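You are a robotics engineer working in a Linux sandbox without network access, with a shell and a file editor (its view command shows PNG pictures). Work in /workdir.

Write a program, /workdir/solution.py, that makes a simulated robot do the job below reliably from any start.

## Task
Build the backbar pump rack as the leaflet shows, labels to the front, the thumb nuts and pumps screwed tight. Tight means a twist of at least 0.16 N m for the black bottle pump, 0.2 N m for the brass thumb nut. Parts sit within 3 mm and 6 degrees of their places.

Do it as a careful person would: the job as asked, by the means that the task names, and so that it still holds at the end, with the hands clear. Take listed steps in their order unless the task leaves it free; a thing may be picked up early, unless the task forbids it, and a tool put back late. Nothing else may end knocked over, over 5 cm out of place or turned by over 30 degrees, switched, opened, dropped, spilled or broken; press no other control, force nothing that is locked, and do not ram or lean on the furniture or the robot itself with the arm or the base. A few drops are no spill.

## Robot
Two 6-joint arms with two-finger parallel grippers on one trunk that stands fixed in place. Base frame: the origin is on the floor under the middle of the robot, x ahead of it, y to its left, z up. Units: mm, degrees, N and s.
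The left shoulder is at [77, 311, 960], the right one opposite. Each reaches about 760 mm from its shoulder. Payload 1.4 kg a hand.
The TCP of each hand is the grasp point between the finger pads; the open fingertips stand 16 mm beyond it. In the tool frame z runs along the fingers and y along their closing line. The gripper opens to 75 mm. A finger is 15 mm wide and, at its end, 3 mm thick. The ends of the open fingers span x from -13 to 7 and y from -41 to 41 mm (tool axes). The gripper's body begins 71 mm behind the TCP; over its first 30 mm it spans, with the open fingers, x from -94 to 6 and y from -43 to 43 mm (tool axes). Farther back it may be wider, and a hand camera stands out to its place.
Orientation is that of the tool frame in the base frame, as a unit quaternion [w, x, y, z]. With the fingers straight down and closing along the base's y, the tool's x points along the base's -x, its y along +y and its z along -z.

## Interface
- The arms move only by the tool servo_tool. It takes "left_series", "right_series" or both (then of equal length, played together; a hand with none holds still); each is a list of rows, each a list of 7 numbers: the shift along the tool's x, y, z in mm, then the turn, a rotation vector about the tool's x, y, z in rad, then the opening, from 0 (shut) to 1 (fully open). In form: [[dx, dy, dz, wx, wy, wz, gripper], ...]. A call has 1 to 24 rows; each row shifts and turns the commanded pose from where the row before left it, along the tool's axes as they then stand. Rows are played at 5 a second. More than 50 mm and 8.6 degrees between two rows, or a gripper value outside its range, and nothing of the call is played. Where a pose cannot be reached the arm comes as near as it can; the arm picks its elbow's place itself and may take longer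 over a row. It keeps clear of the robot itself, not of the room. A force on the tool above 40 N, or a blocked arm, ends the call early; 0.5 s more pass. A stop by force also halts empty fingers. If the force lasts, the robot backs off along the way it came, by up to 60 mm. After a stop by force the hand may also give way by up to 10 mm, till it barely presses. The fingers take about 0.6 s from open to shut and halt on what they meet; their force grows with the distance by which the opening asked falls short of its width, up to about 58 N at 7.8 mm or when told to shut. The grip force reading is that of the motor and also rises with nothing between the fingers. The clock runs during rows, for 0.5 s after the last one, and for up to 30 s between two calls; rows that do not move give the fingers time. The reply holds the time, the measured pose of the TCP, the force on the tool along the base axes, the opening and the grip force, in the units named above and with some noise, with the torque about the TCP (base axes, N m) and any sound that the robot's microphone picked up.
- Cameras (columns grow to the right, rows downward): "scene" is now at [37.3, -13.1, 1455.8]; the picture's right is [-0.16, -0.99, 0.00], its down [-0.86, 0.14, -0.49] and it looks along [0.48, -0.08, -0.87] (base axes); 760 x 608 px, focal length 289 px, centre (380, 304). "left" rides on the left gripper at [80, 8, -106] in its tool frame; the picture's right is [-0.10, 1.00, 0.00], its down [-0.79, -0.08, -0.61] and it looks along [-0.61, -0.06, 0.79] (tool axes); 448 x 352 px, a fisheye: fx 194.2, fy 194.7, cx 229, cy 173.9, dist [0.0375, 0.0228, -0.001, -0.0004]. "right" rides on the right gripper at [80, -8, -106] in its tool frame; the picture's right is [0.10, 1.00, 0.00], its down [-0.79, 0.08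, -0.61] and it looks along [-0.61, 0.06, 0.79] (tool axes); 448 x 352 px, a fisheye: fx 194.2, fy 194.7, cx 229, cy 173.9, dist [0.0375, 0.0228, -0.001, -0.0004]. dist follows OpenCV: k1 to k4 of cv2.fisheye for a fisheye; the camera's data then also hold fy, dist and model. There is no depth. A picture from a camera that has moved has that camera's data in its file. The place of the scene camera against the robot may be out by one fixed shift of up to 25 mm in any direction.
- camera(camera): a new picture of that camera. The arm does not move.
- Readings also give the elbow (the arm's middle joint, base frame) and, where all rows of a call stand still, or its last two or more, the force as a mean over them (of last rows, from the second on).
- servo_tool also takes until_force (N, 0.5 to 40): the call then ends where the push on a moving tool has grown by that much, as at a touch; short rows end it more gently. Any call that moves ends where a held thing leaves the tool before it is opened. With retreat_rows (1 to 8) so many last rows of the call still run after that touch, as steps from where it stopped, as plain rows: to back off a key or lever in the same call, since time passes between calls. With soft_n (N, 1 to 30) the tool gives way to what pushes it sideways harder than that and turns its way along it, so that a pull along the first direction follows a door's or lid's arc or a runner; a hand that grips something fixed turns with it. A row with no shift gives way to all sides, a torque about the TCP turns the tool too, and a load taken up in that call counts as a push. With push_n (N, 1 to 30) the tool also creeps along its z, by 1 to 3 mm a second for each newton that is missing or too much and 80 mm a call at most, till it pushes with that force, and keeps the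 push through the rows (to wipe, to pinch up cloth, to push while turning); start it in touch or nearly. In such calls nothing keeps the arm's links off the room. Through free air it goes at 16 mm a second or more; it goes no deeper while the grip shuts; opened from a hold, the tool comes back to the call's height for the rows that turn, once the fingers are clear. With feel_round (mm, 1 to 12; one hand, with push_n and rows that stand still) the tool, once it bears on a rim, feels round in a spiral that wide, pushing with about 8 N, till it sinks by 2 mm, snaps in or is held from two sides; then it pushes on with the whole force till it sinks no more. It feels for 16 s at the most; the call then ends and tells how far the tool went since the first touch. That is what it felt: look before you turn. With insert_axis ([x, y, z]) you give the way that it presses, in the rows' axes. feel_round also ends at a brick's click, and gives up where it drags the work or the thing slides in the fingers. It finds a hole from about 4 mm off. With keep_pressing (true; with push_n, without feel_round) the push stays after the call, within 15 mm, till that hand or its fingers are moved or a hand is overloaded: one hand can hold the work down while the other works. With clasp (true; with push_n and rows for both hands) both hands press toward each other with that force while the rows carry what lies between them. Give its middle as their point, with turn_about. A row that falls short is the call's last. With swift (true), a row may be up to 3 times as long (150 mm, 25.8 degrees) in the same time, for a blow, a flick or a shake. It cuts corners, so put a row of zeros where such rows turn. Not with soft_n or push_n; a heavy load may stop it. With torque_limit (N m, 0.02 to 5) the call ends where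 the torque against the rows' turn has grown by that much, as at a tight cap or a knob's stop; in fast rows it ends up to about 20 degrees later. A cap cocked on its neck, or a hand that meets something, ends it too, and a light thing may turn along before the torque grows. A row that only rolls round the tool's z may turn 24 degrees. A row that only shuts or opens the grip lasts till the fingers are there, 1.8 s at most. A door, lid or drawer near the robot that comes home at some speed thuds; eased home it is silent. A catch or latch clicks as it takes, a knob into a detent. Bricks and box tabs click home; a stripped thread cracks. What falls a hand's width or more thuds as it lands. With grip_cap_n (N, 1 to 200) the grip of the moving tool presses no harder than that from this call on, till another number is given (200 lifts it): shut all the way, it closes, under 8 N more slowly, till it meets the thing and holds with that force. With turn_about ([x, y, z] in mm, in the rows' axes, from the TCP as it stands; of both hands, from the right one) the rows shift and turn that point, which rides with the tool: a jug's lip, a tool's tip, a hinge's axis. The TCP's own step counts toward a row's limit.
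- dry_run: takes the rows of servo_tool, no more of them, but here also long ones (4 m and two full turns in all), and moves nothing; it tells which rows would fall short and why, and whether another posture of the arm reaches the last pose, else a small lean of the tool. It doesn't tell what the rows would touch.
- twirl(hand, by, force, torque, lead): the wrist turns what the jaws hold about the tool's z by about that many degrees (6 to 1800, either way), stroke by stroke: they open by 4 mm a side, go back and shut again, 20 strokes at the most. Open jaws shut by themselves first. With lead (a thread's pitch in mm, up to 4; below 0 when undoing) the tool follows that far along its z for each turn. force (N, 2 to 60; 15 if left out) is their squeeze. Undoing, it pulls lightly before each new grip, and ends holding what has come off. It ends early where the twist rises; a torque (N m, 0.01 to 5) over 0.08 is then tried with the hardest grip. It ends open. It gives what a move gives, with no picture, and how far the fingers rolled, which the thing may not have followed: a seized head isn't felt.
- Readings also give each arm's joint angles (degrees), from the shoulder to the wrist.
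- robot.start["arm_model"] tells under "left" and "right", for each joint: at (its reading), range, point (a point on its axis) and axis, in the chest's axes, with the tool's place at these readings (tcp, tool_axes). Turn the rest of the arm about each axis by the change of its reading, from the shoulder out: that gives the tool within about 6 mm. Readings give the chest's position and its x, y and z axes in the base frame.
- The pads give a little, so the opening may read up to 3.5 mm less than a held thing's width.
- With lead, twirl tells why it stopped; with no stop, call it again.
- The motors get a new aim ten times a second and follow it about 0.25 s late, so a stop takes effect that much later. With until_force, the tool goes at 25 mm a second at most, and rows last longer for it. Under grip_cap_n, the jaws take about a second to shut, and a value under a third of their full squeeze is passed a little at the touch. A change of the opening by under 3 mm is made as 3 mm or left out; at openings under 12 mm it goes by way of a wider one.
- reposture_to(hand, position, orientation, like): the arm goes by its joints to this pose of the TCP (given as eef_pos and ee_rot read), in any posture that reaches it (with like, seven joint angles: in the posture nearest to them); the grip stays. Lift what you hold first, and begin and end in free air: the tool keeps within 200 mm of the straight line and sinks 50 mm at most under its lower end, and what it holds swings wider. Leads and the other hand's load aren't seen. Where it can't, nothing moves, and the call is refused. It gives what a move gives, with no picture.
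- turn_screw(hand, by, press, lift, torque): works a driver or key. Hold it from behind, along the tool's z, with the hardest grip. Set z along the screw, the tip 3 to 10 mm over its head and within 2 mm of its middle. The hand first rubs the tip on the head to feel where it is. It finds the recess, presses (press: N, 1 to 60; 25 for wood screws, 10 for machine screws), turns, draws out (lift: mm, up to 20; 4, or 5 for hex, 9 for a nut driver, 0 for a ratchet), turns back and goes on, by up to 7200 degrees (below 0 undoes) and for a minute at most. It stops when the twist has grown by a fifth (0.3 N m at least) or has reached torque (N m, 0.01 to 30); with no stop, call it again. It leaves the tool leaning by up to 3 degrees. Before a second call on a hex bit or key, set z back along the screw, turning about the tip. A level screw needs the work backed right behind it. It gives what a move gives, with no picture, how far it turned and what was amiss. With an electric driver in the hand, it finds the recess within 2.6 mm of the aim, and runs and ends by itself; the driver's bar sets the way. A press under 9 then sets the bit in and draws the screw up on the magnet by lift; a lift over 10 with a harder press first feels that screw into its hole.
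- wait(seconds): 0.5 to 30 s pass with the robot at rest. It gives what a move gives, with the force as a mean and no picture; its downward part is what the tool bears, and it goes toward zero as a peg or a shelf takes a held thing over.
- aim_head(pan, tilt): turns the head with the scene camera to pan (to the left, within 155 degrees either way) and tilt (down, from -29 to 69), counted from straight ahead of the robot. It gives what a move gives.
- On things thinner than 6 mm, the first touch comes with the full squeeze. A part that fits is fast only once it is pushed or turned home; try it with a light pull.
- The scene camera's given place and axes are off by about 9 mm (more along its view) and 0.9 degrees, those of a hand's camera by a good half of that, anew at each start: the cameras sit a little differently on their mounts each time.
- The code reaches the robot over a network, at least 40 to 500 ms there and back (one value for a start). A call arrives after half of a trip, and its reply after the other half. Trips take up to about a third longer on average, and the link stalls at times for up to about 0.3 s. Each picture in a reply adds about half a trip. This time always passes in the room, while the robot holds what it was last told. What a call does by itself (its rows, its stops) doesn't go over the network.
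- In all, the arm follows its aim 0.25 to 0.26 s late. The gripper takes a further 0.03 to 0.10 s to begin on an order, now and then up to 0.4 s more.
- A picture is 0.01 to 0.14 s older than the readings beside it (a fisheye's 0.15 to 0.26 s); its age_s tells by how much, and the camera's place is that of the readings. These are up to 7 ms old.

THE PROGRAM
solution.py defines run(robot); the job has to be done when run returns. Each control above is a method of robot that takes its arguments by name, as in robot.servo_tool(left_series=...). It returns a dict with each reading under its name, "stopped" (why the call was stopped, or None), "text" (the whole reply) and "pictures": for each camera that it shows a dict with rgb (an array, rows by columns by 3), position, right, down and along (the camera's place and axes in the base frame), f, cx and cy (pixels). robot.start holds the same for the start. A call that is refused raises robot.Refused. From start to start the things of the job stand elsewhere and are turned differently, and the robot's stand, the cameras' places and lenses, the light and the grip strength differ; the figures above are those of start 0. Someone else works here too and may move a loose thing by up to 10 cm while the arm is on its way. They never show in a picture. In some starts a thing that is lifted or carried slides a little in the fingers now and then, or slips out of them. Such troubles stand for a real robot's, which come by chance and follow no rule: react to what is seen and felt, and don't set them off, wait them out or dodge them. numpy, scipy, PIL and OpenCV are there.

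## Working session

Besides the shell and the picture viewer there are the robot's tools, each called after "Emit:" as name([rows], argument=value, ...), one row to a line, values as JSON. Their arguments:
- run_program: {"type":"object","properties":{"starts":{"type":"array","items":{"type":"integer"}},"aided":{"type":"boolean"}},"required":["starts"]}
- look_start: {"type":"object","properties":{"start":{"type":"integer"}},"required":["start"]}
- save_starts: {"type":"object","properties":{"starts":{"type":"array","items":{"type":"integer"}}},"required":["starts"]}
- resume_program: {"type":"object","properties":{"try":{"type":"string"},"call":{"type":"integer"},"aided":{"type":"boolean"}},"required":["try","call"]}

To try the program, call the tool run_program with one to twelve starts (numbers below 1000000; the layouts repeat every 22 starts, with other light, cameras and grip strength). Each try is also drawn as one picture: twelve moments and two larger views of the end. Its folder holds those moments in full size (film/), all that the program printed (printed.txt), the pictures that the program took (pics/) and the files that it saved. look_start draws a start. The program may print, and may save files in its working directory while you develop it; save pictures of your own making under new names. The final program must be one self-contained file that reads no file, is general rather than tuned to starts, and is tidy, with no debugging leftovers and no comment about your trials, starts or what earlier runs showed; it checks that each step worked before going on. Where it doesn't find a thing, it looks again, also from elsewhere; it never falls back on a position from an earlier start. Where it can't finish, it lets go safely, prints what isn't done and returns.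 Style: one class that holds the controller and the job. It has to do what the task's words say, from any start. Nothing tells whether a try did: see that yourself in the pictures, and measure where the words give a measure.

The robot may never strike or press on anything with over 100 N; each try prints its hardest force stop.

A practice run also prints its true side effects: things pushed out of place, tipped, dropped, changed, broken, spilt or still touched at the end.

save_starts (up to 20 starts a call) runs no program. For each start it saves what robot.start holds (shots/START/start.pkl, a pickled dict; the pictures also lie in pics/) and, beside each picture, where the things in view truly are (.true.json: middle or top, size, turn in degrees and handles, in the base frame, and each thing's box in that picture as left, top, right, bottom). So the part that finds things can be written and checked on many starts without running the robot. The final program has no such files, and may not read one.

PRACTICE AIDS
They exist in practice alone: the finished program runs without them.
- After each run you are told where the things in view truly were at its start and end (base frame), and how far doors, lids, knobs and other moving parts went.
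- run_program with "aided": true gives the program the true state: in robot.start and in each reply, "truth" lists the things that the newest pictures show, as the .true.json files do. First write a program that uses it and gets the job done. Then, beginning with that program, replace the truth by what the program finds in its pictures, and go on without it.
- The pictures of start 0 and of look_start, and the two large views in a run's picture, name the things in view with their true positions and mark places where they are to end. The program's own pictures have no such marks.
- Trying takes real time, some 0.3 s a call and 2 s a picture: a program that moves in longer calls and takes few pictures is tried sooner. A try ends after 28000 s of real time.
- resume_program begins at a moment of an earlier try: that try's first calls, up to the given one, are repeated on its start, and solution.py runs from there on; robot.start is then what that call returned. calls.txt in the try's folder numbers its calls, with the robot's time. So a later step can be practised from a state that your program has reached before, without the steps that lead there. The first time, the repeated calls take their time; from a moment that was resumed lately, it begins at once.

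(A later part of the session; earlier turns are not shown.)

```bash
cd /workdir && cat src/50_control.py src/60_survey.py
```

```text
# ------------------------------------------------------------------ the robot

TABLE_HEIGHT = 740.0
PARKED = np.array([-60.0, 0, 88, 80, 90, 0])
STANDOFF = 45.0
# Where each hand takes its first pictures: bearing from the rack's, distance, height, azimuth, tilt, roll.
TOUR = ((45, 250, 270, -15, 5, 0), (38, 370, 270, -50, 35, 20), (28, 460, 280, -50, 50, -15),
        (12, 445, 300, 10, 55, 25), (5, 340, 270, 35, 20, -20), (-14, 330, 260, 35, 10, 25),
        (-7, 490, 270, 55, 45, 0), (6, 510, 250, 0, 35, -25), (20, 330, 330, -20, 40, 0))


class Trouble(Exception):
    """A step that did not work; it may be tried again."""


class Stopped(Trouble):
    """A move that the robot has ended early."""


class Friction:
    """Learns by how much an arm's joints trail their commands, and which way each last moved."""

    def __init__(self):
        self.band = np.c_[np.zeros(6), FRICTION]  # for each joint: middle and half width
        self.doubt = np.tile(np.diag([0.2, 0.12]) ** 2, (6, 1, 1))
        self.heading = np.zeros(6)

    def lead(self, heading):
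        return self.band[:, 0] + heading * self.band[:, 1]

    def forget(self, angle):
        self.doubt[:, 0, 0] += np.square(angle)

    def learn(self, trailing, moving, noise):
        for j in np.flatnonzero(moving):
            slope = np.array([1, np.sign(self.heading[j])])
            gain = self.doubt[j] @ slope / (slope @ self.doubt[j] @ slope + noise ** 2)
            self.band[j] += gain * np.clip(trailing[j] - slope @ self.band[j], -1, 1)
            self.doubt[j] -= np.outer(gain, slope @ self.doubt[j])


class RackBuilder:
    """Poses are in the rack's frame, with z = 0 on the table, once the survey has found the rack."""

    def __init__(self, robot):
        self.robot, self.reply = robot, robot.start
        self.aim = {hand: self.read_pose(hand) for hand in SIDE}
        self.opening = dict.fromkeys(SIDE, OPEN)
        self.base = {hand: shift(z=-TABLE_HEIGHT) for hand in SIDE}
        self.zeros = {hand: np.zeros(6) for hand in SIDE}
        self.mount = {hand: inverse(self.aim[hand]) @ View(robot.start["pictures"][hand]).pose for hand in SIDE}
        self.friction = {hand: Friction() for hand in SIDE}
        self.parts, self.held, self.built = {}, dict.fromkeys(SIDE), ["rack"]

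    # -------------------------------------------------------------- where the hands are

    def read_pose(self, hand):
        pose = shift(*self.reply[f"{hand}_eef_pos"])
        pose[:3, :3] = Rotation.from_quat(self.reply[f"{hand}_ee_rot"], scalar_first=True).as_matrix()
        return pose

    def gap(self, hand):
        return self.reply[f"{hand}_opening"]

    def read_joints(self, hand):
        """The joint angles that agree best with the readings of both the joints and the pose."""
        joints, read = np.delete(self.reply[f"{hand}_joint angles"], 2), self.read_pose(hand)
        pose = forward(hand, joints)
        slope, miss = jacobian(hand, joints, pose[:3, 3]), np.r_[read[:3, 3] - pose[:3, 3], to_twist(read @ inverse(pose))[3:]]
        return joints + np.linalg.solve(slope.T @ slope + np.eye(6), slope.T @ miss)

    def trailing(self, hand):
        return solve_arm(hand, self.aim[hand])[0] - self.read_joints(hand)

    def link_angles(self, hand):
        """Joint readings with bending and backlash added, but without the errors of the joints' zeros."""
        joints = self.read_joints(hand)
        return joints + sag(hand, joints) - BACKLASH * self.friction[hand].heading

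    def joints(self, hand):
        return self.link_angles(hand) + self.zeros[hand]

    def tool(self, hand, joints=None):
        return self.base[hand] @ forward(hand, self.joints(hand) if joints is None else joints)

    def reach(self, hand, poses):
        """Joint angles for poses of the tool, and how much the arm has to spare there."""
        joints, spare = solve_arm(hand, inverse(self.base[hand]) @ poses)
        read = joints - self.zeros[hand]
        return joints, np.minimum(spare, 2 * np.minimum(read - JOINT_MIN, JOINT_MAX - read).min(-1))

    def look(self, hand):
        view = View(self.robot.camera(camera=hand)["pictures"][hand], hand)
        view.joints, view.opening, view.mount = self.link_angles(hand), self.gap(hand), self.mount[hand]
        view.pose = self.tool(hand) @ view.mount
        return view

    # -------------------------------------------------------------- moving

    def play(self, hand, aims, openings=None, **options):
        """Sends commanded poses, one a row, with the opening in mm for each."""
        openings = np.broadcast_to(self.opening[hand] if openings is None else openings, len(aims))
        rows, stretch = [], 3 if options.get("swift") else 1
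        for aim, opening in zip(aims, openings):
            for pose in between(self.aim[hand], aim, 48 * stretch, 8.3 * stretch):
                twist = to_twist(inverse(self.aim[hand]) @ pose)
                step, spin = twist[:3].round(1), np.radians(twist[3:]).round(4)  # as fine as the robot takes them
                rows.append([*step.tolist(), *spin.tolist(), float(np.clip(opening / OPEN, 0, 1))])
                self.aim[hand] = self.aim[hand] @ from_twist(np.r_[step, np.degrees(spin)])
        for i in range(0, len(rows), 24):
            self.reply = self.robot.servo_tool(**{f"{hand}_series": rows[i:i + 24]}, **options)
            self.opening[hand] = OPEN * rows[i:i + 24][-1][6]
            if self.reply["stopped"]:
                self.aim[hand] = self.read_pose(hand)
                raise Stopped(f"the {hand} arm stopped: {self.reply['stopped']}")

    def drive(self, hand, path, free=True, **options):
        """Takes the joints along a path of true angles, each led by its friction; free says that nothing is touched."""
        friction, first, read = self.friction[hand], self.joints(hand), self.read_joints(hand)
        side = np.clip((self.trailing(hand) - friction.band[:, 0]) / friction.band[:, 1], -1, 1)
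        heading, run, aims = friction.heading, np.zeros(6), []
        for joints, step in zip(path, np.diff(np.r_[[first], path], axis=0)):
            side, heading = (np.clip(state + step / 0.12, -1, 1) for state in (side, heading))
            run = np.clip(run + step / 0.3, -1, 1)
            aims.append(forward(hand, joints - self.zeros[hand] - sag(hand, joints) + BACKLASH * heading + friction.lead(side)))
        friction.forget(0.05 + 0.004 * np.ptp(np.r_[[first], path], axis=0).max())
        self.play(hand, aims, **options)
        moving = (np.abs(run) > 0.9) & (run * side > 0.8)
        friction.heading = np.where(moving, np.sign(run), np.clip(friction.heading + (self.read_joints(hand) - read) / 0.15, -1, 1))
        self.note_drive(hand, path, run, side, free)
        if free:
            friction.learn(self.trailing(hand), moving, 0.2)

    def note_drive(self, *a):
        pass

    def follow(self, hand, poses, **options):
        joints, spare = self.reach(hand, np.asarray(poses))
        if spare.min() < -1:
            raise Trouble(f"the {hand} arm can't reach that far")
        self.drive(hand, joints, **options)

    def resync(self, hand):
        """Makes the arm's command known again."""
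        pose = forward(hand, self.read_joints(hand) + self.friction[hand].band[:, 0])
        quaternion = Rotation.from_matrix(pose[:3, :3]).as_quat(scalar_first=True)
        self.reply = self.robot.reposture_to(hand=hand, position=pose[:3, 3].tolist(), orientation=quaternion.tolist())
        self.aim[hand] = pose

    def glide(self, hand, goal, step=12, **options):
        self.follow(hand, between(self.tool(hand), goal, step, 6), **options)

    def swing(self, hand, joints):
        """Goes by the joints, through air that is known to be free."""
        start = self.joints(hand)
        count = int(np.abs(joints - start).max() / 4.5) + 2
        self.drive(hand, np.linspace(start, joints, count)[1:])

    def approach(self, hand, goal, point, free=True):
        """Backs off upward and comes down to a pose with every joint on the move, which makes its end repeatable.

        The tool starts a little turned about a point (tool frame), by whatever keeps the slowest joint going.
        Gives how far that point ends from its aim.
        """
        path, fade = shift(z=np.arange(14.0, -1, -2)) @ goal, np.linspace(1, -0.4, 8).clip(0)
        twists = [shift(*point) @ np.array([from_twist(np.r_[0, 0, 0, share * (yaw * goal[2, :3] + pitch * Y)]) for share in fade])
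                  @ shift(*-point) for yaw, pitch in itertools.product((0, -3, 3), (0, -1.2, 1.2))]
        joints = self.reach(hand, path @ np.array(twists))[0]
        pace = np.abs(joints[:, 2] - joints[:, -3]) / [0.4, 0.7, 1, 1, 0.7, 1e-3]
        path = path @ twists[np.argmax(pace.min(1).clip(0, 1))]
        now = self.tool(hand)
        above = shift(z=max(0, apply(path[0], point)[2] - apply(now, point)[2])) @ now
        self.friction[hand].forget(0.18 * free)
        self.follow(hand, np.r_[between(now, above, 6, 6), between(above, path[0], 8, 7), path], free=free)
        return apply(self.tool(hand), point) - apply(goal, point)

    def set_opening(self, hand, opening, **options):
        self.play(hand, [self.aim[hand]], opening, **options)

    # -------------------------------------------------------------- keeping clear

    def obstacles(self, hand, without=()):
        other = next(h for h in SIDE if h != hand)
        away = list(without) + [self.held[hand] and self.held[hand].name]
        return ([part for name, part in self.parts.items() if name not in away]
                + [Part("other hand", gripper_shape(round(self.gap(other)), 20), self.tool(other))])

    def riding(self, hand, opening=None):
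        """The gripper and what it holds, in the tool's frame."""
        opening = max(self.gap(hand), self.opening[hand]) if opening is None else opening
        return [Part("gripper", gripper_shape(round(opening), 4), np.eye(4))] + [p for p in [self.held[hand]] if p]

    def arm_gap(self, hand, joints, obstacles):
        """The gap between the obstacles and the forearm with the link that follows it."""
        elbow, knee, wrist = (apply(self.base[hand], frame[:3, 3]) for frame in links(hand, joints)[2:5])
        points = np.r_[np.linspace(elbow, knee, 6)[2:], np.linspace(knee, wrist, 3)[1:]]
        return depth_in(points, np.concatenate([p.planes() for p in obstacles])) - 42

    def detours(self, hand, pose):
        """Joint angles for the pose and for poses above it, drawn back toward the shoulder."""
        back = unit((apply(self.base[hand], shoulder(hand)) - pose[:3, 3]) * [1, 1, 0])
        found = [self.reach(hand, pose)[0]]
        for lift, pull in ((30, 0), (70, 0), (120, 0), (170, 0), (30, 50), (80, 60), (140, 60), (200, 70), (150, 140), (260, 150)):
            joints, spare = self.reach(hand, shift(*(lift * Z + pull * back)) @ pose @ turn(1, np.array([0, -8, -16])))
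            found += list(joints[spare > 3][:1])
        return found

    def travel(self, hand, goal):
        """Takes the hand to a pose by the shortest way found that keeps clear of everything."""
        moving, obstacles, start = self.riding(hand), self.obstacles(hand), self.tool(hand)
        ends = np.array([start, goal])
        room = clearance(moving, ends, obstacles)
        stops = self.detours(hand, start), self.detours(hand, goal)

        def length(a, b):
            return np.abs(b - a) @ [9, 8, 7, 3.5, 3, 2] / 1.8

        @functools.cache
        def leg(a, b):
            a, b = stops[a[0]][a[1]], stops[b[0]][b[1]]
            path = np.linspace(a, b, int(length(a, b) / 9) + 2)[1:]
            poses = self.tool(hand, path)
            apart = np.linalg.norm(poses[:, None, :3, 3] - ends[:, :3, 3], axis=2)
            gaps = clearance(moving, poses, obstacles)
            return path, gaps, np.min(gaps - np.minimum(18, np.min(room - 1.5 + 0.25 * apart, 1)))

        routes = sorted(itertools.product(range(len(stops[0])), range(len(stops[1]))), key=lambda r: sum(
            map(length, (stops[0][0], stops[0][r[0]], stops[1][r[1]]), (stops[0][r[0]], stops[1][r[1]], stops[1][0]))))
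        best, margin = None, -12
        for i, j in routes:
            legs = [((0, 0), (0, i)), ((1, j), (1, 0)), ((0, i), (1, j))]
            if all(leg(*pair)[2] > margin for pair in legs):
                best, margin = [leg(*legs[k]) for k in (0, 2, 1)], min(leg(*pair)[2] for pair in legs)
                if margin >= 0:
                    break
        if best is None or min(b[1].min() for b in best) < min(1, room.min() - 2):
            raise Trouble(f"no free way for the {hand} hand")
        path, gaps = (np.concatenate([b[k] for b in best]) for k in (0, 1))
        path, gaps = np.r_[[stops[0][0]], path], np.r_[room[0], gaps]
        strides = np.r_[0, np.maximum(length(path[:-1], path[1:]), 1e-3)]
        covered = np.cumsum(strides)
        speed = np.minimum(np.clip(1.6 * ndimage.minimum_filter1d(gaps, 3), 10, 40), 10 + np.minimum(covered, covered[-1] - covered))
        clock = np.cumsum(strides / speed)
        ticks = np.linspace(0, clock[-1], int(clock[-1]) + 2)[1:]
        self.drive(hand, np.transpose([np.interp(ticks, clock, column) for column in path.T]))

    def park(self, hand):
        self.travel(hand, self.tool(hand, PARKED))

    # -------------------------------------------------------------- calibration

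    def camera_pose(self, hand, link_angles, errors):
        seat = shift(*shoulder(hand)) @ from_twist(errors[12:]) @ shift(*-shoulder(hand))
        return self.base[hand] @ seat @ forward(hand, link_angles + errors[:6]) @ self.mount[hand] @ from_twist(errors[6:12])

    def find_mount(self, hand, views):
        """Seats the camera on its gripper by the outline of the fingers, which all views share."""
        steady = copy.copy(views[0])
        steady.rgb = np.percentile([view.rgb for view in views], 60, axis=0).astype(np.uint8)
        steady.pose, steady.mount = self.mount[hand], None
        fingers = Part("fingers", finger_outline(), np.eye(4))
        share = fit([([steady], shift(*steady.pose[:3, 3]), [5, 4, 5, 0.4, 0.4, 0.4])], [fingers], [steady])[0]
        if share[0] < 0.5:
            raise Trouble(f"the {hand} camera doesn't see its fingers")
        self.mount[hand] = steady.pose
        for view in views:
            view.pose, view.mount = self.tool(hand, view.joints) @ steady.pose, steady.pose

    def calibrate(self, views):
        """Finds the errors of the joints' zeros and of the seats from features that the pictures share."""
        features = [find_features(view, ndimage.binary_erosion(view.open_sight(), iterations=3)) for view in views]
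        matches = {(i, j): match_features(features[i][1], features[j][1])
                   for i, j in itertools.combinations(range(len(views)), 2)
                   if views[i].pose[:3, 2] @ views[j].pose[:3, 2] > 0.5}
        count, own = len(views), {"left": slice(0, 18), "right": slice(18, 36)}
        spread = np.r_[ERROR_SPREAD, ERROR_SPREAD, np.tile([0.3, 0.3, 0.3, 0.06, 0.06, 0.06], count)]
        state = np.zeros(len(spread))
        for tolerance in (0.12, 0.05, 0.015, 0.006):
            points, *sightings = landmarks(views, [f[0] for f in features], matches, tolerance)
            if len(points) < 100:
                raise Trouble("the hand cameras see too little to calibrate the arms")
            for _ in range(6):
                slope = np.c_[np.zeros((6 * count, 36)), np.eye(6 * count)]
                for i, view in enumerate(views):
                    first, *nudged = (self.camera_pose(view.hand, view.joints, state[own[view.hand]] + nudge)
                                      for nudge in np.r_[np.zeros((1, 18)), 0.01 * np.eye(18)])
                    slope[6 * i:6 * i + 6, own[view.hand]] = np.transpose([to_twist(inverse(first) @ p) for p in nudged]) / 0.01
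                normal, pull, follow, self.error = reduce_bundle(views, points, *sightings)
                step = np.linalg.solve(slope.T @ normal @ slope + np.diag(spread ** -2), slope.T @ pull - state / spread ** 2)
                state, points = state + step, follow(slope @ step)
                for view, twist in zip(views, state[36:].reshape(-1, 6)):
                    view.pose = self.camera_pose(view.hand, view.joints, state[own[view.hand]]) @ from_twist(twist)
        for hand in SIDE:
            errors = state[own[hand]]
            self.base[hand] = self.base[hand] @ shift(*shoulder(hand)) @ from_twist(errors[12:]) @ shift(*-shoulder(hand))
            self.zeros[hand], self.mount[hand] = errors[:6], self.mount[hand] @ from_twist(errors[6:12])
        self.state, self.points = state, len(points)

    def take_tour(self, hand):
        """Pictures of the table from high above it, in many postures."""
        middle = apply(self.base[hand], shoulder(hand)) * [1, 1, 0]
        toward, side, views = np.degrees(np.arctan2(-middle[1], -middle[0])), SIDE[hand], []
        for bearing, distance, height, azimuth, tilt, roll in TOUR:
            pose = shift(*middle) @ turn(2, toward + side * bearing) @ shift(distance, 0, height)
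            self.swing(hand, self.reach(hand, pose @ pointing(side * azimuth, tilt) @ turn(2, roll))[0])
            views.append(self.look(hand))
        self.swing(hand, PARKED)
        return views

    # -------------------------------------------------------------- finding things

    def reframe(self, pose, views):
        """Makes a pose the origin."""
        for hand in SIDE:
            self.base[hand] = inverse(pose) @ self.base[hand]
        for thing in list(views) + list(self.parts.values()):
            thing.pose = inverse(pose) @ thing.pose

    def others(self, *names):
        return [part for name, part in self.parts.items() if name not in names]

    def blockers(self, *names):
        """What may hide the named parts."""
        return self.others(*names) + [TABLE]

    def find(self, name, views, height=0.0, middle=(40, 0), reach=(280, 440), yaws=None):
        """Looks for a part that stands upright at a height, wherever no other part is."""
        shape, others = SHAPES[name.rstrip(" 123")], self.blockers(name)
        length, width = np.ptp(shape.skin, axis=0)[[1, 0]]
        yaws = np.arange(0, 180, 4 if length > 100 else 15 if length > 1.5 * width else 22.5) if yaws is None else yaws
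        known = [part for part in others if part.shape.colour]
        best, most = None, 0
        for score, pose in guesses(views, shape, height, known, middle, reach, yaws):
            part = Part(name, shape, pose)
            (share,), (count,), _ = fit([([part], pose, [3, 3, 1, 0, 0, 2 + 400 / length])], [part], views, others)
            core = apply(part.pose, template(shape)[0])
            free = all(depth_in(core, other.planes()) > -1 for other in known)
            if free and score > 0.08 and share > 0.18 and score * share > most:
                best, most = part, score * share
        if best is None:
            raise Trouble(f"the {name} is not in sight")
        self.parts[name] = best
        self.say("found", name, most, to_twist(best.pose))
        best.pose = flat_pose(*best.pose[:3, 3], wrap(yaw_of(best.pose), 180))
        if "bottle" in name or "pump" in name:
            self.find_turn(best, views, np.arange(0, 180 if "bottle" in name else 360, 22.5))
        return best

    def find_turn(self, part, views, turns):
        """Tries turns of a part about its axis, for its label or its nozzle, and keeps the best."""
        trials = [Part(part.name, part.shape, pose) for pose in part.pose @ turn(2, turns)]
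        spread, others = [1, 1, 0.5, 0, 0, turns[1] / 3], self.blockers(part.name)
        fits = [fit([([trial], trial.pose, spread)], [trial], views, others, 2) for trial in trials]
        score = [count[0] * share[0] for share, count, _ in fits]
        part.pose = trials[np.argmax(score)].pose

    def scene_view(self):
        view = View(self.robot.camera(camera="scene")["pictures"]["scene"])
        view.pose = self.base["left"] @ view.pose
        return view

    def set_support(self, name, carried, views):
        """Puts the stand or the holder under the row of three that it carries."""
        row = np.array([self.parts[n].pose[:2, 3] for n in carried])
        along = np.linalg.svd(row - row.mean(0))[2][0]
        pose = flat_pose(*row.mean(0), 0, wrap(np.degrees(np.arctan2(along[1], along[0])) - 90 * (name == "holder"), 180))
        self.parts[name] = Part(name, SHAPES[name], pose)

    def survey(self):
        for hand in SIDE:
            self.swing(hand, PARKED)
            self.resync(hand)
        scene = self.scene_view()
        score, pose = guesses([scene], SHAPES["rack"], 0, [], (500, 0), (300, 600), np.arange(-60, 61, 5), 1, 6)[0]
        self.reframe(pose, [])
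        tours = {hand: self.take_tour(hand) for hand in SIDE}
        for hand in SIDE:
            self.find_mount(hand, tours[hand])
        views = tours["left"] + tours["right"]
        self.calibrate(views)
        self.find_all(views)

    def find_all(self, views):
        rack = Part("rack", SHAPES["rack"], guesses(views, SHAPES["rack"], 0, [], (0, 0), (70, 70), np.arange(-12, 13, 2), 1)[0][1])
        for spread in ([5, 5, 7, 0.5, 0.7, 1.5], [1, 1, 1, 0.5, 0.5, 0.5]):
            share = fit([([rack], rack.pose, spread)], [rack], views)[0][0]
        self.say("rack", share)
        if share < 0.4:
            raise Trouble("the rack is not in sight")
        self.parts = {"rack": rack}
        self.reframe(rack.pose, views)
        self.find("leaflet", views, 0, (150, 0), (60, 120), np.arange(-12, 13, 3))
        pumps, tags = [f"pump {n}" for n in (1, 2, 3)], [f"{colour} tag" for colour in COLOURS]
        for name in pumps:
            self.find(name, views, STAND_TOP, yaws=np.arange(0, 360, 45))
        self.set_support("stand", pumps, views)
        for colour in COLOURS:
            self.find(f"{colour} bottle", views, yaws=np.arange(0, 90, 22.5))
        keeper = self.find("keeper", views, REST_TOP)
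        self.parts["rest"] = Part("rest", SHAPES["rest"], keeper.pose @ shift(z=-REST_TOP))
        for name in ("pan", "grate"):
            self.find(name, views)
        for name in tags:
            self.find(name, views, HOLDER_FLOOR)
        self.set_support("holder", tags, views)
        holder = self.parts["holder"]
        fit([([holder], holder.pose, [2, 2, 0.5, 0, 0, 1.5])], [holder], views, self.blockers("holder"))
        for name in tags:
            slot = np.round(apply(inverse(holder.pose), self.parts[name].pose[:3, 3])[1] / PITCH)
            self.parts[name].pose = holder.pose @ shift(0, slot * PITCH, HOLDER_FLOOR)
        for name in ("nut 1", "nut 2"):
            self.find(name, views, yaws=[0])
        for name, part in self.parts.items():
            if name not in ("rest", "rack", *tags):
                fit([([part], part.pose, [1.5, 1.5, 1, 0, 0, 2])], [part], views, self.blockers(name))

    def say(self, *words):
        pass
```

```bash
cd /workdir && cat src/70_handling.py
```

```text
    # -------------------------------------------------------------- keeping track

    def match(self, names, views, spread, carried=()):
        """Moves parts together to where the views show them; tells whether they were seen there."""
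        trials, views = [copy_of(self.parts[name]) for name in names], [copy.copy(view) for view in views]
        loose = [(trials, trials[0].pose, spread)] + [([v], shift(*v.pose[:3, 3]), JITTER) for v in views if len(views) > 1]
        share, count, doubt = fit(loose, trials, views, self.blockers(*names) + list(carried))
        self.say("match", names[0], len(views), share, count.sum(), to_twist(inverse(self.parts[names[0]].pose) @ trials[0].pose), doubt[:3])
        seen = share @ count > 0.3 * count.sum() and count.sum() > 8
        for trial in trials * bool(seen):
            self.parts[trial.name].pose = trial.pose
        return seen

    def carried(self, hand):
        return self.tool(hand) @ self.held[hand].pose

    def check_grip(self, hand, view):
        """Sees how the held part sits in the fingers; it slides down and swings more readily than it shifts."""
        held, tool = self.held[hand], view.pose @ inverse(view.mount)
        trial = Part(held.name, held.shape, tool @ held.taken)
        frame = flat_pose(*apply(tool, PAD), yaw_of(tool))
        (share,), (count,), doubt = fit([([trial], frame, (0.4, 0.4, 2, 0.6, 2.5, 0.6))], [trial], [view], self.blockers())
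        self.say("in hand", held.name, share, count, to_twist(inverse(frame) @ trial.pose @ inverse(tool @ held.taken) @ frame), doubt, self.gap(hand))
        if share < 0.3:
            raise Trouble(f"the {held.name} is not in the fingers as it was")
        held.pose = inverse(tool) @ trial.pose

    def sight(self, hand, host):
        """Looks at the held part, at the rack and at the part of it that is worked on."""
        view, carried = self.look(hand), []
        if self.held[hand]:
            self.check_grip(hand, view)
            carried = [Part("load", self.held[hand].shape, self.carried(hand))]
        self.match(self.built, [view], (1.2, 1.2, 0.6, 0.12, 0.12, 0.4), carried)
        if host != "rack":
            self.match([host], [view], (0.6, 0.6, 0.2, 0.2, 0.2, 0.7), carried)
        self.judge(hand)
        return view

    def side_views(self, hand, name, pose):
        """Pictures of a part from either side of the line of sight that the hand will have at a pose."""
        spot, others = apply(pose, PAD), self.obstacles(hand)
        azimuth, tilt, distance = grid(ROUND[::2], (10, 25, 40, 55), (55, 90)).T
        poses = shift(*spot) @ pointing(azimuth, tilt) @ shift(z=-distance)
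        joints, spare = self.reach(hand, poses)
        eyes, ahead = apply(poses, self.mount[hand][:3, 3]), unit(spot - apply(pose, self.mount[hand][:3, 3]))
        across = np.cross(ahead, unit(spot - eyes))
        worth = 170 * np.linalg.norm(across, axis=1) / np.linalg.norm(spot - eyes, axis=1)
        worth -= np.abs(joints - self.reach(hand, pose)[0]).max(1) / 180 + np.abs(joints[:, 4] - 90) ** 3 / 2e6
        planes, chosen = np.concatenate([p.planes(3) for p in others if p.name != name]), []
        for side in (1, -1):
            chosen += itertools.islice((i for i in np.argsort(-worth) if spare[i] > 8 and side * across[i, 2] > 0.25
                                        and not hidden(spot[None], eyes[i], planes, own=True)[0]
                                        and clearance(self.riding(hand), poses[[i]], others)[0] > 18
                                        and self.arm_gap(hand, joints[i], others) > 10), 1)
        views = []
        for i in sorted(chosen, key=lambda i: np.abs(joints[i] - self.joints(hand)).max()):
            self.travel(hand, poses[i])
            views.append(self.look(hand))
        return views

    # -------------------------------------------------------------- taking

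    def plan(self, names, host, seats):
        """The best part, hand, grip and seat by which one of some like parts gets to one of its seats on the host."""
        how, options = HANDLING[kind_of(names[0])], []
        for name, hand, seat in itertools.product(names, SIDE, seats):
            goal = self.parts[host].pose @ seat
            take, put = self.parts[name].pose @ how.grips, goal @ shift(z=how.depth if how.torque else 0) @ how.grips
            last = goal @ flat_pose(0, 0, how.depth - 3, -45) @ how.grips if how.torque else put
            poses = np.stack([take, shift(z=15) @ take @ shift(z=-25), shift(z=how.lift) @ take, last, last @ shift(z=-30),
                              shift(z=how.depth + how.tail + 18) @ goal @ how.grips, put], 1)
            joints, spare = self.reach(hand, poses)
            ease = np.minimum(spare.min(1), 30) / 4 - how.penalties - lean_of(seat) / 3 - np.abs(joints[..., 4] - 90).max(1) ** 3 / 1e5
            options += [(ease[i], name, hand, seat, i, poses[i], joints[i]) for i in np.flatnonzero(spare.min(1) > 2)]
        best, top = None, -np.inf
        for ease, name, hand, seat, i, poses, joints in sorted(options, key=lambda o: -o[0]):
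            if ease + 10 <= top:
                break
            others, gripper = self.others(name), Part("gripper", gripper_shape(round(how.widths[i] + how.play), 2), np.eye(4))
            planes = np.concatenate([p.planes() for p in others])
            ease -= 3 * sum(hidden(apply(poses[k], [PAD]), apply(poses[k], self.mount[hand][:3, 3]), planes, own=True)[0] for k in (0, 6))
            if ease + 10 <= top:
                continue
            room = min(10, *clearance([gripper], shift(z=7) @ poses, others), *(self.arm_gap(hand, q, others) for q in joints[[0, 3]]))
            if (room > 1 and ease + room > top and clearance([gripper], poses[[0, 1, 3, 4]], others).min() > 0.5
                    and self.can_close(Part(name, self.parts[name].shape, inverse(how.grips[i])), how.widths[i])):
                best, top = (name, hand, how.grips[i], how.widths[i], seat), ease + room
                self.report = np.array([top, room, self.reach(hand, poses)[1].min()])
        if best is None:
            raise Trouble(f"no grip takes the {names[0]} to its place")
        return best

    @staticmethod
    def can_close(held, width):
        return clearance([Part("gripper", gripper_shape(round(width + 4)), np.eye(4))], [np.eye(4)], [held], floor=False)[0] > 0.5

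    def use(self, hand):
        """Parks the other hand, out of this one's way."""
        for other in SIDE:
            if other != hand and np.abs(self.joints(other) - PARKED).max() > 6:
                self.park(other)

    def close(self, hand, width, force):
        self.set_opening(hand, 0, grip_cap_n=force)
        self.say("closed", self.gap(hand), self.reply[f"{hand}_finger_force"])
        return width - 4.5 < self.gap(hand) < width + 3

    def take(self, name, hand, grip, width):
        """Picks a part up by a grip."""
        part, how = self.parts[name], HANDLING[kind_of(name)]
        self.say("plan", name, hand, self.report, yaw_of(part.pose @ grip @ turn(2, 180)), 180 - lean_of(grip))
        self.use(hand)
        self.opening[hand] = width + how.play
        views = self.side_views(hand, name, part.pose @ grip)
        self.travel(hand, shift(z=15) @ part.pose @ grip @ shift(z=-25))
        views.append(self.look(hand))
        if not self.match([name], views, (2, 2, 0.5, 0.1, 0.1, 2)):
            raise Trouble(f"the {name} is not where it was")
        self.say("neared", self.approach(hand, shift(z=8) @ part.pose @ grip, PAD))
        if not self.match([name], views + [self.look(hand)], (1, 1, 0.4, 0.1, 0.1, 1)):
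            raise Trouble(f"the {name} is not where it was")
        for _ in range(4):
            miss = self.approach(hand, part.pose @ grip, PAD)
            self.say("neared", miss)
            if np.linalg.norm(miss) < 2:
                break
        seat = inverse(self.tool(hand)) @ part.pose
        if not self.close(hand, width, how.force):
            raise Trouble(f"the fingers missed the {name}")
        held = self.held[hand] = Part(name, part.shape, shift(y=-apply(seat @ grip, PAD)[1]) @ seat)
        held.taken = held.pose
        del self.parts[name]
        self.glide(hand, shift(z=how.lift) @ self.tool(hand), 8)
        self.check_grip(hand, self.look(hand))

    # -------------------------------------------------------------- putting

    def move_part(self, hand, pose, step=3, **options):
        self.glide(hand, pose @ inverse(self.held[hand].pose), step, **options)

    def enter(self, hand, host, seat):
        """Feels for the mouth of its place with the held part, touch by touch, till the part goes in."""
        held = self.held[hand]
        how = HANDLING[kind_of(held.name)]

        def descend(spot, height):
            goal = shift(*apply(turn(2, yaw_of(self.tool(hand)) + 180), np.r_[spot, how.depth + height])) @ self.parts[host].pose @ seat
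            return self.approach(hand, goal @ inverse(held.pose), held.pose[:3, 3], free=height > 0)

        for touch, spot in enumerate(landing_spots(how.slack)):
            for rehearsal in range(0 if touch % 2 else 4):
                miss = descend(spot, 5 if touch or rehearsal else 8)
                self.say("rehearsed", miss)
                self.sight(hand, host)
                if (touch or rehearsal) and np.linalg.norm(miss) < 0.7 + 0.6 * how.slack * (rehearsal + 1):
                    break
            if touch == 0:
                self.mark(f"{held.name} rehearsed", hand=hand, host=host, seat=seat)
            descend(spot, -4)
            at = (self.carried(hand) - self.parts[host].pose @ seat)[:3, 3] - how.depth * Z
            self.say("touched", spot, at, self.truly(held.name))
            if at[2] < -1.2 + 0.12 * touch and np.linalg.norm(at[:2]) < 4.5 + how.slack + 0.1 * touch:
                if self.take_thread(hand) if how.torque else self.lower(hand, self.parts[host].pose @ seat):
                    return
        raise Trouble(f"the {held.name} doesn't go in")

    def take_thread(self, hand):
        """Twists the held part, and tries by a light pull whether its thread has taken."""
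        start = self.carried(hand)
        self.follow(hand, shift(z=-2) @ start @ turn(2, np.arange(-5, -46, -5.0)) @ inverse(self.held[hand].pose), free=False)
        twisted = self.carried(hand)
        self.say("twisted", (twisted - start)[:3, 3], self.truly(self.held[hand].name))
        if np.linalg.norm((twisted - start)[:2, 3]) > 4.5:
            return False
        self.move_part(hand, shift(z=11) @ twisted, 3.5, free=False)
        rise = (self.carried(hand) - twisted)[2, 3]
        self.say("pulled", rise, self.reply[f"{hand}_ft_force"])
        return rise < 2.2

    def lower(self, hand, goal):
        """Lowers the held part from the mouth of its place; tells whether it gets to its seat."""
        for _ in range(6):
            now = self.carried(hand)
            height = max(now[2, 3] - goal[2, 3] - 7, -2.5)
            self.move_part(hand, shift(*(now - goal)[:2, 3] / 2, height) @ goal, 2, free=False)
            left = (self.carried(hand) - goal)[2, 3]
            self.say("lowered", height, to_twist(inverse(goal) @ self.carried(hand)), self.trailing(hand))
            if left < 1.2 or left > now[2, 3] - goal[2, 3] - 1.5:
                break
        return left < 2.8

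    def relax(self, hand):
        """Takes the push or pull off what the hand is on, so that it doesn't spring away when it opens."""
        self.drive(hand, [self.joints(hand)], free=False)

    def let_go(self, hand, opening):
        held = self.held[hand]
        self.relax(hand)
        self.parts[held.name], self.held[hand] = Part(held.name, held.shape, self.carried(hand)), None
        self.set_opening(hand, opening)

    def withdraw(self, hand):
        self.glide(hand, shift(z=6) @ self.tool(hand) @ shift(z=-30), 8)

    def put(self, names, host, seats):
        name, hand, grip, width, seat = self.plan(names, host, seats)
        how = HANDLING[kind_of(name)]
        self.take(name, hand, grip, width)

        def over(height):
            return shift(z=how.depth + height) @ self.parts[host].pose @ seat @ inverse(self.held[hand].pose)

        self.travel(hand, over(how.tail + 12 if how.tail else 22))
        self.sight(hand, host)
        if how.tail:
            for height in (how.tail + 6, how.tail - 20, 22):
                self.glide(hand, over(height), 6)
        self.enter(hand, host, seat)
        self.let_go(hand, width + how.play)
        self.withdraw(hand)
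        part = self.parts[name]
        view = self.sight(hand, host)
        goal = self.parts[host].pose @ seats[0]
        part.pose = goal @ flat_pose(0, 0, (how.depth - 3) * bool(how.torque), yaw_of(inverse(goal) @ part.pose))
        self.match([name], [view], (0.7, 0.7, 1.5, 0.7, 0.7, 1.5))
        return name

    # -------------------------------------------------------------- screwing

    def free_opening(self, name):
        """The opening at which the fingers pass all round a part."""
        return round(2 * np.linalg.norm(self.parts[name].shape.skin[:, :2], axis=1).max() + 10)

    def sweep(self, name, seat, hands=SIDE):
        """The hand and the grips, from first to last, of the widest clockwise stroke round a seat."""
        how, others = HANDLING[kind_of(name)], self.others(name)
        gripper = Part("gripper", gripper_shape(self.free_opening(name), 3), np.eye(4))
        best = (0, None, None)
        for hand, row in itertools.product(hands, range(2, len(TILTS))):
            poses = seat @ how.grips[row::len(TILTS)][::-1]
            joints, spare = self.reach(hand, np.stack([poses, shift(z=15) @ poses], 1))
            good = (spare.min(1) > 6) & (np.abs(joints[:, 0, 4] - 90) < 68)
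            if good.sum() > best[0]:
                good[good] = clearance([gripper], shift(z=3) @ poses[good], others) > 2.5
                good[good] = [self.arm_gap(hand, q, others) > 3 for q in joints[good, 0]]
                runs = ndimage.label(good)[0]
                run = runs == np.argmax(np.bincount(runs, good))
                if good.any() and min(run.sum(), 19) > best[0]:
                    best = (min(run.sum(), 19), hand, inverse(seat) @ poses[run][max(run.sum() - 19, 0) // 2:][:19])
        if best[0] < 4:
            raise Trouble(f"no room to turn the {name}")
        return best[1:]

    def twist(self, hand, path, width, how):
        """Grips and turns along a path; tells whether the twist has reached the part's torque."""
        path = self.reach(hand, path)[0]
        try:
            self.drive(hand, np.r_[[self.joints(hand)], path], free=False, openings=0, grip_cap_n=how.force, torque_limit=how.torque)
        except Stopped as stop:
            if "torque" in str(stop):
                return True
            if "left the tool" not in str(stop):
                raise
        self.say("turned", (self.tool(hand) - self.tool(hand, path[-1]))[:3, 3], self.trailing(hand), self.reply[f"{hand}_wrist_torque"], self.reply[f"{hand}_ft_force"], self.gap(hand))
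        if not width - 4.5 < self.gap(hand) < width + 3:
            self.say("bad gap")
        return False

    def screw(self, name, host, seat):
        """Turns a part that has taken its thread, stroke by stroke, till it is tight."""
        part, how = self.parts[name], HANDLING[kind_of(name)]
        hand, grips = self.sweep(name, shift(*(self.parts[host].pose @ seat)[:3, 3]))
        self.say("sweep", hand, len(grips), wrap(yaw_of(grips[0]) + 180), 180 - lean_of(grips[0]))
        self.use(hand)
        opening = self.opening[hand] = self.free_opening(name)

        def stroke():
            axis = (self.parts[host].pose @ seat)[:3, 3]
            poses = shift(*axis[:2], max(axis[2], part.pose[2, 3] - 0.5)) @ grips
            first = next(i for i, pose in enumerate(poses)
                         if i == len(poses) - 3 or self.can_close(Part(name, part.shape, inverse(pose) @ part.pose), how.widths[0]))
            return poses[first:]

        self.travel(hand, stroke()[0] @ shift(z=-32))
        self.glide(hand, stroke()[0], 5)
        stops = 0
        for count in range(int(1.5 * how.depth / how.pitch * 48 / (len(grips) - 2)) + 6):
            if how.tail or count % 3 == 0:
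                view = self.sight(hand, host)
                part.pose = flat_pose(*(self.parts[host].pose @ seat)[:2, 3], part.pose[2, 3], yaw_of(part.pose))
                self.match([name], [view], (0.3, 0.3, 1, 0, 0, 6))
            poses = stroke()
            self.say("stroke", count, len(poses), (self.tool(hand) - poses[0])[:3, 3], (part.pose - self.parts[host].pose @ seat)[2, 3], yaw_of(part.pose), self.tru(name), self.tru("rack"))
            for _ in range(3):
                if np.linalg.norm(apply(self.tool(hand), PAD) - apply(poses[0], PAD)) > 3:
                    self.say("neared", self.approach(hand, poses[0], PAD))
            self.mark(f"{name} stroke {count}", hand=hand, grips=grips, seat=seat, host=host)
            before = self.tool(hand)
            start = before @ shift(y=apply(inverse(before) @ poses[0], PAD)[1])
            if stops:
                poses = np.r_[poses[:1], *(between(a, b, 9, 4) for a, b in zip(poses, poses[1:]))][:18]
            sink = np.linspace(0, -how.pitch * len(poses) / 48, len(poses))
            stops = stops + 1 if self.twist(hand, shift(z=sink) @ poses @ inverse(poses[0]) @ start, how.widths[0], how) else 0
            turned = wrap(yaw_of(self.tool(hand) @ inverse(before)))
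            self.say("stroke turned", turned, stops)
            if not stops:
                part.pose = part.pose @ flat_pose(0, 0, turned / 360 * how.pitch, turned)
            back = stroke()[::-1]
            back = back[np.argmin(np.abs(wrap(np.array([yaw_of(p) for p in back]) - yaw_of(self.tool(hand))))):]
            back = self.reach(hand, back[np.unique(np.r_[np.arange(len(back) - 2, 0, -2), len(back) - 1])])[0]
            path = np.r_[[self.joints(hand)] * 2, back[:0 if stops == 2 else None]]
            self.drive(hand, path, free=stops < 2, openings=np.r_[self.opening[hand], np.full(len(path) - 1, opening)], swift=True)
            if stops == 2:
                return hand
        raise Trouble(f"the {name} doesn't get tight")

    def mark(self, name, **values):
        pass

    def truly(self, name):
        pass

    def judge(self, hand):
        pass
```

```bash
cd /workdir && cat tools/devmix.py tools/full1.py tools/t4.py tools/t5.py tools/load.py tools/o1.py tools/ex19.py tools/lay.py
```

```text
import pickle, time, traceback, os, glob
np.set_printoptions(precision=2, suppress=True, linewidth=170)
class Spy:
    """dev only: records every call"""
    def __init__(s, robot):
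        s.r=robot; s.start=robot.start; s.Refused=robot.Refused; s.n=0; s.calls=[]; s.truth=robot.start.get('truth'); s.t=0
    def __getattr__(s, name):
        def f(**kw):
            r=getattr(s.r,name)(**kw); s.n+=1
            if r.get('truth'): s.truth=r['truth']
            s.t=r.get('time_s',s.t)
            s.calls.append((s.n,name,kw,{k:v for k,v in r.items() if k not in('pictures','text','truth')}))
            extra=[l[:200] for l in r['text'].split('\n') if name!='camera' and l.strip() and not l.startswith(('time_s','left_','right_','chest','head pan')) and 'joints allow' not in l]
            if r.get('stopped') or extra: log('   [call',s.n,'stopped:',r.get('stopped'),extra,']')
            return r
        return f
LOG=[None];T0=time.time()
def log(*a):
    if LOG[0] is None: LOG[0]=open('log.txt','w')
    print(*[x.round(2) if isinstance(x,np.ndarray) else round(float(x),2) if isinstance(x,(float,np.floating)) else x for x in a],file=LOG[0],flush=True)
def slim(v):
    return {k:(cv2.imencode('.png',x)[1] if k=='rgb' else copy.deepcopy(x)) for k,x in v.__dict__.items()}
def fat(d):
    v=View.__new__(View);v.__dict__.update(d);v.rgb=cv2.imdecode(d['rgb'],1);return v
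class Dev(RackBuilder):
    def __init__(s, robot):
        s.views=[]; s.marks={}; s.drives=[]; s.live=[]; spy=Spy(robot)
        if 'left' not in (spy.start.get('pictures') or {}) or 'right' not in spy.start['pictures']:
            old=pickle.load(open('/workdir/shots/0/start.pkl','rb'));spy.start={**old,**spy.start,'pictures':old['pictures']}
        super().__init__(spy)
    def look(s, *a, **k):
        v=super().look(*a, **k); s.note(v); return v
    def note(s,v):
        v.call=s.robot.n; v.truth=s.robot.truth; s.views.append(slim(v)); s.live.append(v) if not s.parts else None
    def note_drive(s,hand,path,run,side,free):
        s.drives.append((s.robot.n,hand,s.read_joints(hand),s.trailing(hand),run,side,free,s.friction[hand].band.copy(),np.array(path),s.joints(hand),s.held[hand] and s.held[hand].name))
    def say(s,*w): log('%d %.0f'%(s.robot.n,s.robot.t),*w)
    def mark(s,name,/,**k):
        s.marks[name]=(s.robot.n,s.getstate(),k);log('MARK',name,'call',s.robot.n)
    def restore(s,run,name):
        L=pickle.load(open(f'/workdir/runs/{run}/log.pkl','rb'));n,S,k=L['marks'][name];s.setstate(S);s.robot.n=n;return k
    def true(s,name):
        return [t for t in s.robot.truth if name in t['name']]
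    PEEK=False
    def truly(s,name):
        if not (s.robot.truth and s.PEEK): return ''
        h=next((h for h in SIDE if s.held[h]),None) or max(SIDE,key=lambda h:np.abs(s.joints(h)-PARKED).max())
        s.look(h);return s.tru(name)
    MID={'nut':(0,0,6.3),'pump':(-5.6,0,-27),'bottle':(0,0,61.3),'keeper':(0,0,2.3),'pan':(0,0,7.8),'grate':(0,0,12.3),'tag':(0,0,18),'rack':(0,0,61)}
    def pick(s,name,pose):
        w=name.split();key={'nut':'thumb nut','pump':'bottle pump','keeper':'keeper','rack':'pump rack','pan':'drip pan'}.get(w[0],w[0]);kind=w[-1]
        T=[t for t in s.true(key) if kind.isdigit() or kind in t['name']]
        at=apply(inverse(s.base['left']),pose[:3,3])
        return min(T,key=lambda t:np.linalg.norm(t['centre']-at)) if T else None
    def where(s,name):
        h=next((h for h in SIDE if s.held[h] and s.held[h].name==name),None)
        return s.carried(h) if h else s.parts[name].pose
    def tru(s,name):
        if not s.robot.truth: return ''
        t=s.pick(name,s.where(name));return t and '<%d %d %d y%d t%d>'%(*t['centre'],t['yaw'],t['tilt'])
    def judge(s,hand):
        """true minus estimated place of the held part against the rack"""
        if not (s.robot.truth and s.held[hand]): return
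        n=s.held[hand].name;t=s.pick(n,s.carried(hand));r=s.pick('rack',s.parts['rack'].pose)
        if not(t and r): return
        R=flat_pose(*(r['centre']-61*Z),r['yaw']+90);e=inverse(s.parts['rack'].pose)@s.carried(hand)
        log('   ERR',n,(apply(inverse(R),t['centre'])-apply(e,s.MID[kind_of(n)])).round(1),'tilt',t['tilt'],round(lean_of(e),1),'az',round(wrap(yaw_of(s.tool(hand))+180)),'rack',r['centre'],r['yaw'])
    def save(s):
        pickle.dump(dict(views=[slim(v) for v in s.live]+s.views[len(s.live):],drives=s.drives,calls=s.robot.calls,state=s.getstate(),marks=s.marks),open('log.pkl','wb'))
    def getstate(s):
        st={k:x for k,x in s.__dict__.items() if k not in('robot','reply','views','live','drives','marks','parts','held')}
        st['friction']={h:f.__dict__ for h,f in s.friction.items()}
        enc=lambda p:p and {**p.__dict__,'shape':next(k for k,x in SHAPES.items() if x is p.shape)}
        return copy.deepcopy((st,{k:enc(p) for k,p in s.parts.items()},{k:enc(p) for k,p in s.held.items()},{k:x for k,x in s.reply.items() if k not in('pictures','text')}))
    def setstate(s,S):
        def dec(d):
            if not d: return None
            p=Part.__new__(Part);p.__dict__.update(d);p.shape=SHAPES[d['shape']];return p
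        s.built=['rack'];fr=s.friction;s.__dict__.update(S[0]);[fr[h].__dict__.update(f) for h,f in S[0].get('friction',{}).items()];s.friction=fr;s.parts={k:dec(d) for k,d in S[1].items() if k!='table'};s.held={k:dec(d) for k,d in S[2].items()};s.reply=S[3]
import resource,re
def START():
    import json
    T=json.load(open('/workdir/tools/starts.json'));k=min(T,key=lambda k:np.linalg.norm(np.subtract(T[k],FIRST[0])))
    return int(k) if np.linalg.norm(np.subtract(T[k],FIRST[0]))<2 else -1
FIRST=[None]
def run(robot):
    FIRST[0]=robot.start['left_eef_pos']
    d=Dev(robot)
    try: job(d)
    finally: d.save(); log('cpu',time.process_time(),'robot',d.robot.t,'calls',d.robot.n,'rss',resource.getrusage(0).ru_maxrss//1000,'wall',time.time()-T0)
SUB={1:range(6),3:range(6),2:(0,1,2,6,7,8),4:range(9,14),7:range(9,14),18:range(9,14)}
def cheat(d,name):
    """dev: re-find by truth"""
    T=d.pick(name,d.parts[name].pose);r=d.pick('rack',d.parts['rack'].pose);log('CHEAT',name,T,to_twist(d.parts[name].pose))
    if not T: return
    F=d.parts['rack'].pose@inverse(flat_pose(*(r['centre']-61*Z),r['yaw']+90)) if r else d.base['left']
    d.parts[name].pose=F@flat_pose(*T['centre'],T['yaw']+90)@shift(*-np.array(d.MID[kind_of(name)]))
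def job(d):
    d.survey();d.mark('surveyed');log('truth',[(t['name'][-14:],t['centre']) for t in d.robot.truth])
    log('cwd',os.getcwd(),START())
    for k,(names,host,seats) in enumerate(assembly_steps()):
        if k not in SUB.get(START(),range(99)): continue
        names=[n for n in names if n not in d.built and n in d.parts]
        if not names or host not in d.built: continue
        log('=== STEP',k,names);d.mark(f'step {k}')
        for attempt in range(2):
            try:
                name=d.put(names,host,seats)
                if HANDLING[kind_of(name)].torque:
                    hand=d.screw(name,host,seats[0]);d.withdraw(hand);d.look(hand)
                d.built.append(name);log('DONE',name,to_twist(inverse(d.parts[host].pose@seats[0])@d.parts[name].pose),d.tru(name),d.tru(host));break
            except Trouble as t:
                hand=max(SIDE,key=lambda h:np.abs(d.joints(h)-PARKED).max());d.look(hand)
                log('TROUBLE',t,[d.tru(n) for n in names if n in d.parts or d.held[hand] and d.held[hand].name==n]);d.mark(f'trouble {k}')
                if 'not where' in str(t):
                    n=str(t)[4:str(t).index(' is not')];cheat(d,n);continue
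                if 'no grip' in str(t): break
                if d.held[hand]:
                    n=d.held[hand].name
                    if d.gap(hand)>2 : d.let_go(hand,75)
                    d.held[hand]=None;d.parts.pop(n,None)
                try: d.set_opening(hand,60);d.glide(hand,shift(z=40)@d.tool(hand)@shift(z=-30))
                except Trouble: pass
                break
    for h in SIDE: d.park(h)
from p1 import *
for s in map(int,sys.argv[1:]):
    d,F=layout(s);out=[];t=time.time();d.mount={h:shift(80,0,-106) for h in SIDE};d.built=['rack']
    for names,host,seats in assembly_steps():
        names=[n for n in names if n not in d.built and n in d.parts]
        if not names or host not in d.built: out.append('?');continue
        try:
            name,h,g,w,seat=d.plan(names,host,seats);P=d.parts[host].pose@seat@g
            out.append('%s%d/%d(%d,%d)'%(h[0],round(np.degrees(np.arctan2(P[1,2],P[0,2]))),round(180-lean_of(P)),d.report[1],d.report[2])+('y%d r%d'%(P[1,3],lean_of(seat)) if name in('keeper','pan') else '')+('w%d'%w if name in ('pan','green tag') else '')+('n%d'%yaw_of(seat) if 'pump' in name else ''))
        except Trouble: name=names[0];out.append('--'+name)
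        d.parts[name].pose=d.parts[host].pose@seats[0];d.built.append(name)
    print(s,int(F[0,3]),' '.join(out),round(time.time()-t),flush=True)
from p1 import *
for s in map(int,sys.argv[1:]):
    d,F=layout(s);d.mount={h:shift(80,0,-106) for h in SIDE};d.built=['rack']
    print(s,F[:3,3],yaw_of(F),{n:apply(F,p.pose[:3,3])[:2].round() for n,p in d.parts.items() if 'nut' in n})
    for names,host,seats in assembly_steps()[:4]:
        d.parts[names[0]].pose=d.parts[host].pose@seats[0]
    how=HANDLING['nut']
    for hand in SIDE:
        for n in ('nut 1','nut 2'):
            if n not in d.parts: continue
            sp=d.reach(hand,d.parts[n].pose@how.grips)[1];print(hand,n,'take best',sp.max().round(),'tilts',np.unique((180-np.array([lean_of(g) for g in how.grips[sp>2]])).round()))
        for y in (123,-123):
            G=shift(POCKET_X,y,POST_TOP+PLATE+9)@how.grips
            sp=d.reach(hand,G)[1];ok=np.flatnonzero(sp>2)
            gr=Part('g',gripper_shape(42,2),np.eye(4));c=clearance([gr],G[ok],d.others()) if len(ok) else np.zeros(0)
            t=np.array([180-lean_of(g) for g in G[ok]]).round();a=np.array([wrap(yaw_of(g)+180) for g in G[ok]])
            print(hand,y,sp.max().round(),{int(k):(int(a[(t==k)&(c>1)].min()),int(a[(t==k)&(c>1)].max())) for k in np.unique(t[c>1])})
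import pickle,glob,sys
from lib import *
np.set_printoptions(precision=2,suppress=True,linewidth=170)
def load(run):
    if not run.startswith('/'): run=(glob.glob(f'/workdir/runs/{run}') or sorted(glob.glob(f'/workdir/runs/{run}*')))[-1]
    L=pickle.load(open(run+'/log.pkl','rb'));V=[]
    for d in L['views']:
        v=View.__new__(View);v.__dict__.update(d);v.rgb=cv2.imdecode(d['rgb'],1);v.layers={};V.append(v)
    L['views']=V;return L
from show import *
exec(open('devmix.py').read())
def dev(L,mark=None):
    d=Dev.__new__(Dev);d.friction={h:Friction() for h in SIDE};d.setstate(L['marks'][mark][1] if mark else L['state']);return d
def over(v,parts,at,span=80,size=450,g=.7,draw=True):
    im,pj=pin(v,at,size=size,span=span);im=gamma(im,g)
    if draw:
      for p in parts:
        i,P,*_=contour(p,v,parts);dots(im,pj,P,(255,0,0),1.2)
    return im
def job(d):
    h='left';d.swing(h,PARKED);d.resync(h);rng=np.random.default_rng(0)
    q=np.array([-20,34,67,20,114,18.]);d.swing(h,q)
    c=solve_arm(h,d.aim[h])[0];d.res=[]
    def go(tag,j,offs):
        nonlocal c
        a=d.read_joints(h);P=[c+o*np.eye(6)[j] for o in offs];t=d.robot.t
        for p in P:
            pose=forward(h,p);d.reply=d.robot.reposture_to(hand=h,position=pose[:3,3].tolist(),orientation=Rotation.from_matrix(pose[:3,:3]).as_quat(scalar_first=True).tolist(),like=np.insert(p,2,0).tolist());d.aim[h]=pose
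        c=P[-1];b=d.read_joints(h)
        d.res.append((tag,j,offs,a,b,c.copy()));log(tag,j,d.robot.t-t)
    for k in range(6):
        go('up',1,[-3.2]);go('down',1,[3.2])
    log(d.reply['text'])
    for j in (0,3,4,2):
        B=2*FRICTION[j];home=0
        for k in range(7):
            t=rng.uniform(-.5,.5);go('step',j,np.array([-B-1,0])+t-home);home=t
        for k in range(12): go('creep',j,[.08])
import json,glob,pickle
import numpy as np
def things(s):
    out={}
    for c in ['scene','left','right']:
        for x in json.load(open(f'/workdir/shots/{s}/pics/000_{c}.true.json'))['things']:
            if 'size' in x: out[(x['name'],tuple(x['centre']))]=x
    return list(out.values())
if __name__=='__main__':
  for s in range(24):
    T=things(s)
    d=pickle.load(open(f'/workdir/shots/{s}/start.pkl','rb'))
    def f(k): return ' '.join('(%d,%d,%d)'%(x['centre'][0],x['centre'][1],x['yaw']) for x in T if k in x['name'])
    print(s,'z',T[0]['foot_top_z'],'chest',d['chest position'],'f',d['pictures']['scene']['f'],d['pictures']['left']['f'],'rack',f('rack'),'pumps',f('bottle pump')[:14],'B',f('backbar'))
    print('      tags',f('purple name'),'keep',f('keeper'),'pan',f('pan'),'grate',f('grate'),'nuts',f('nut'))
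```

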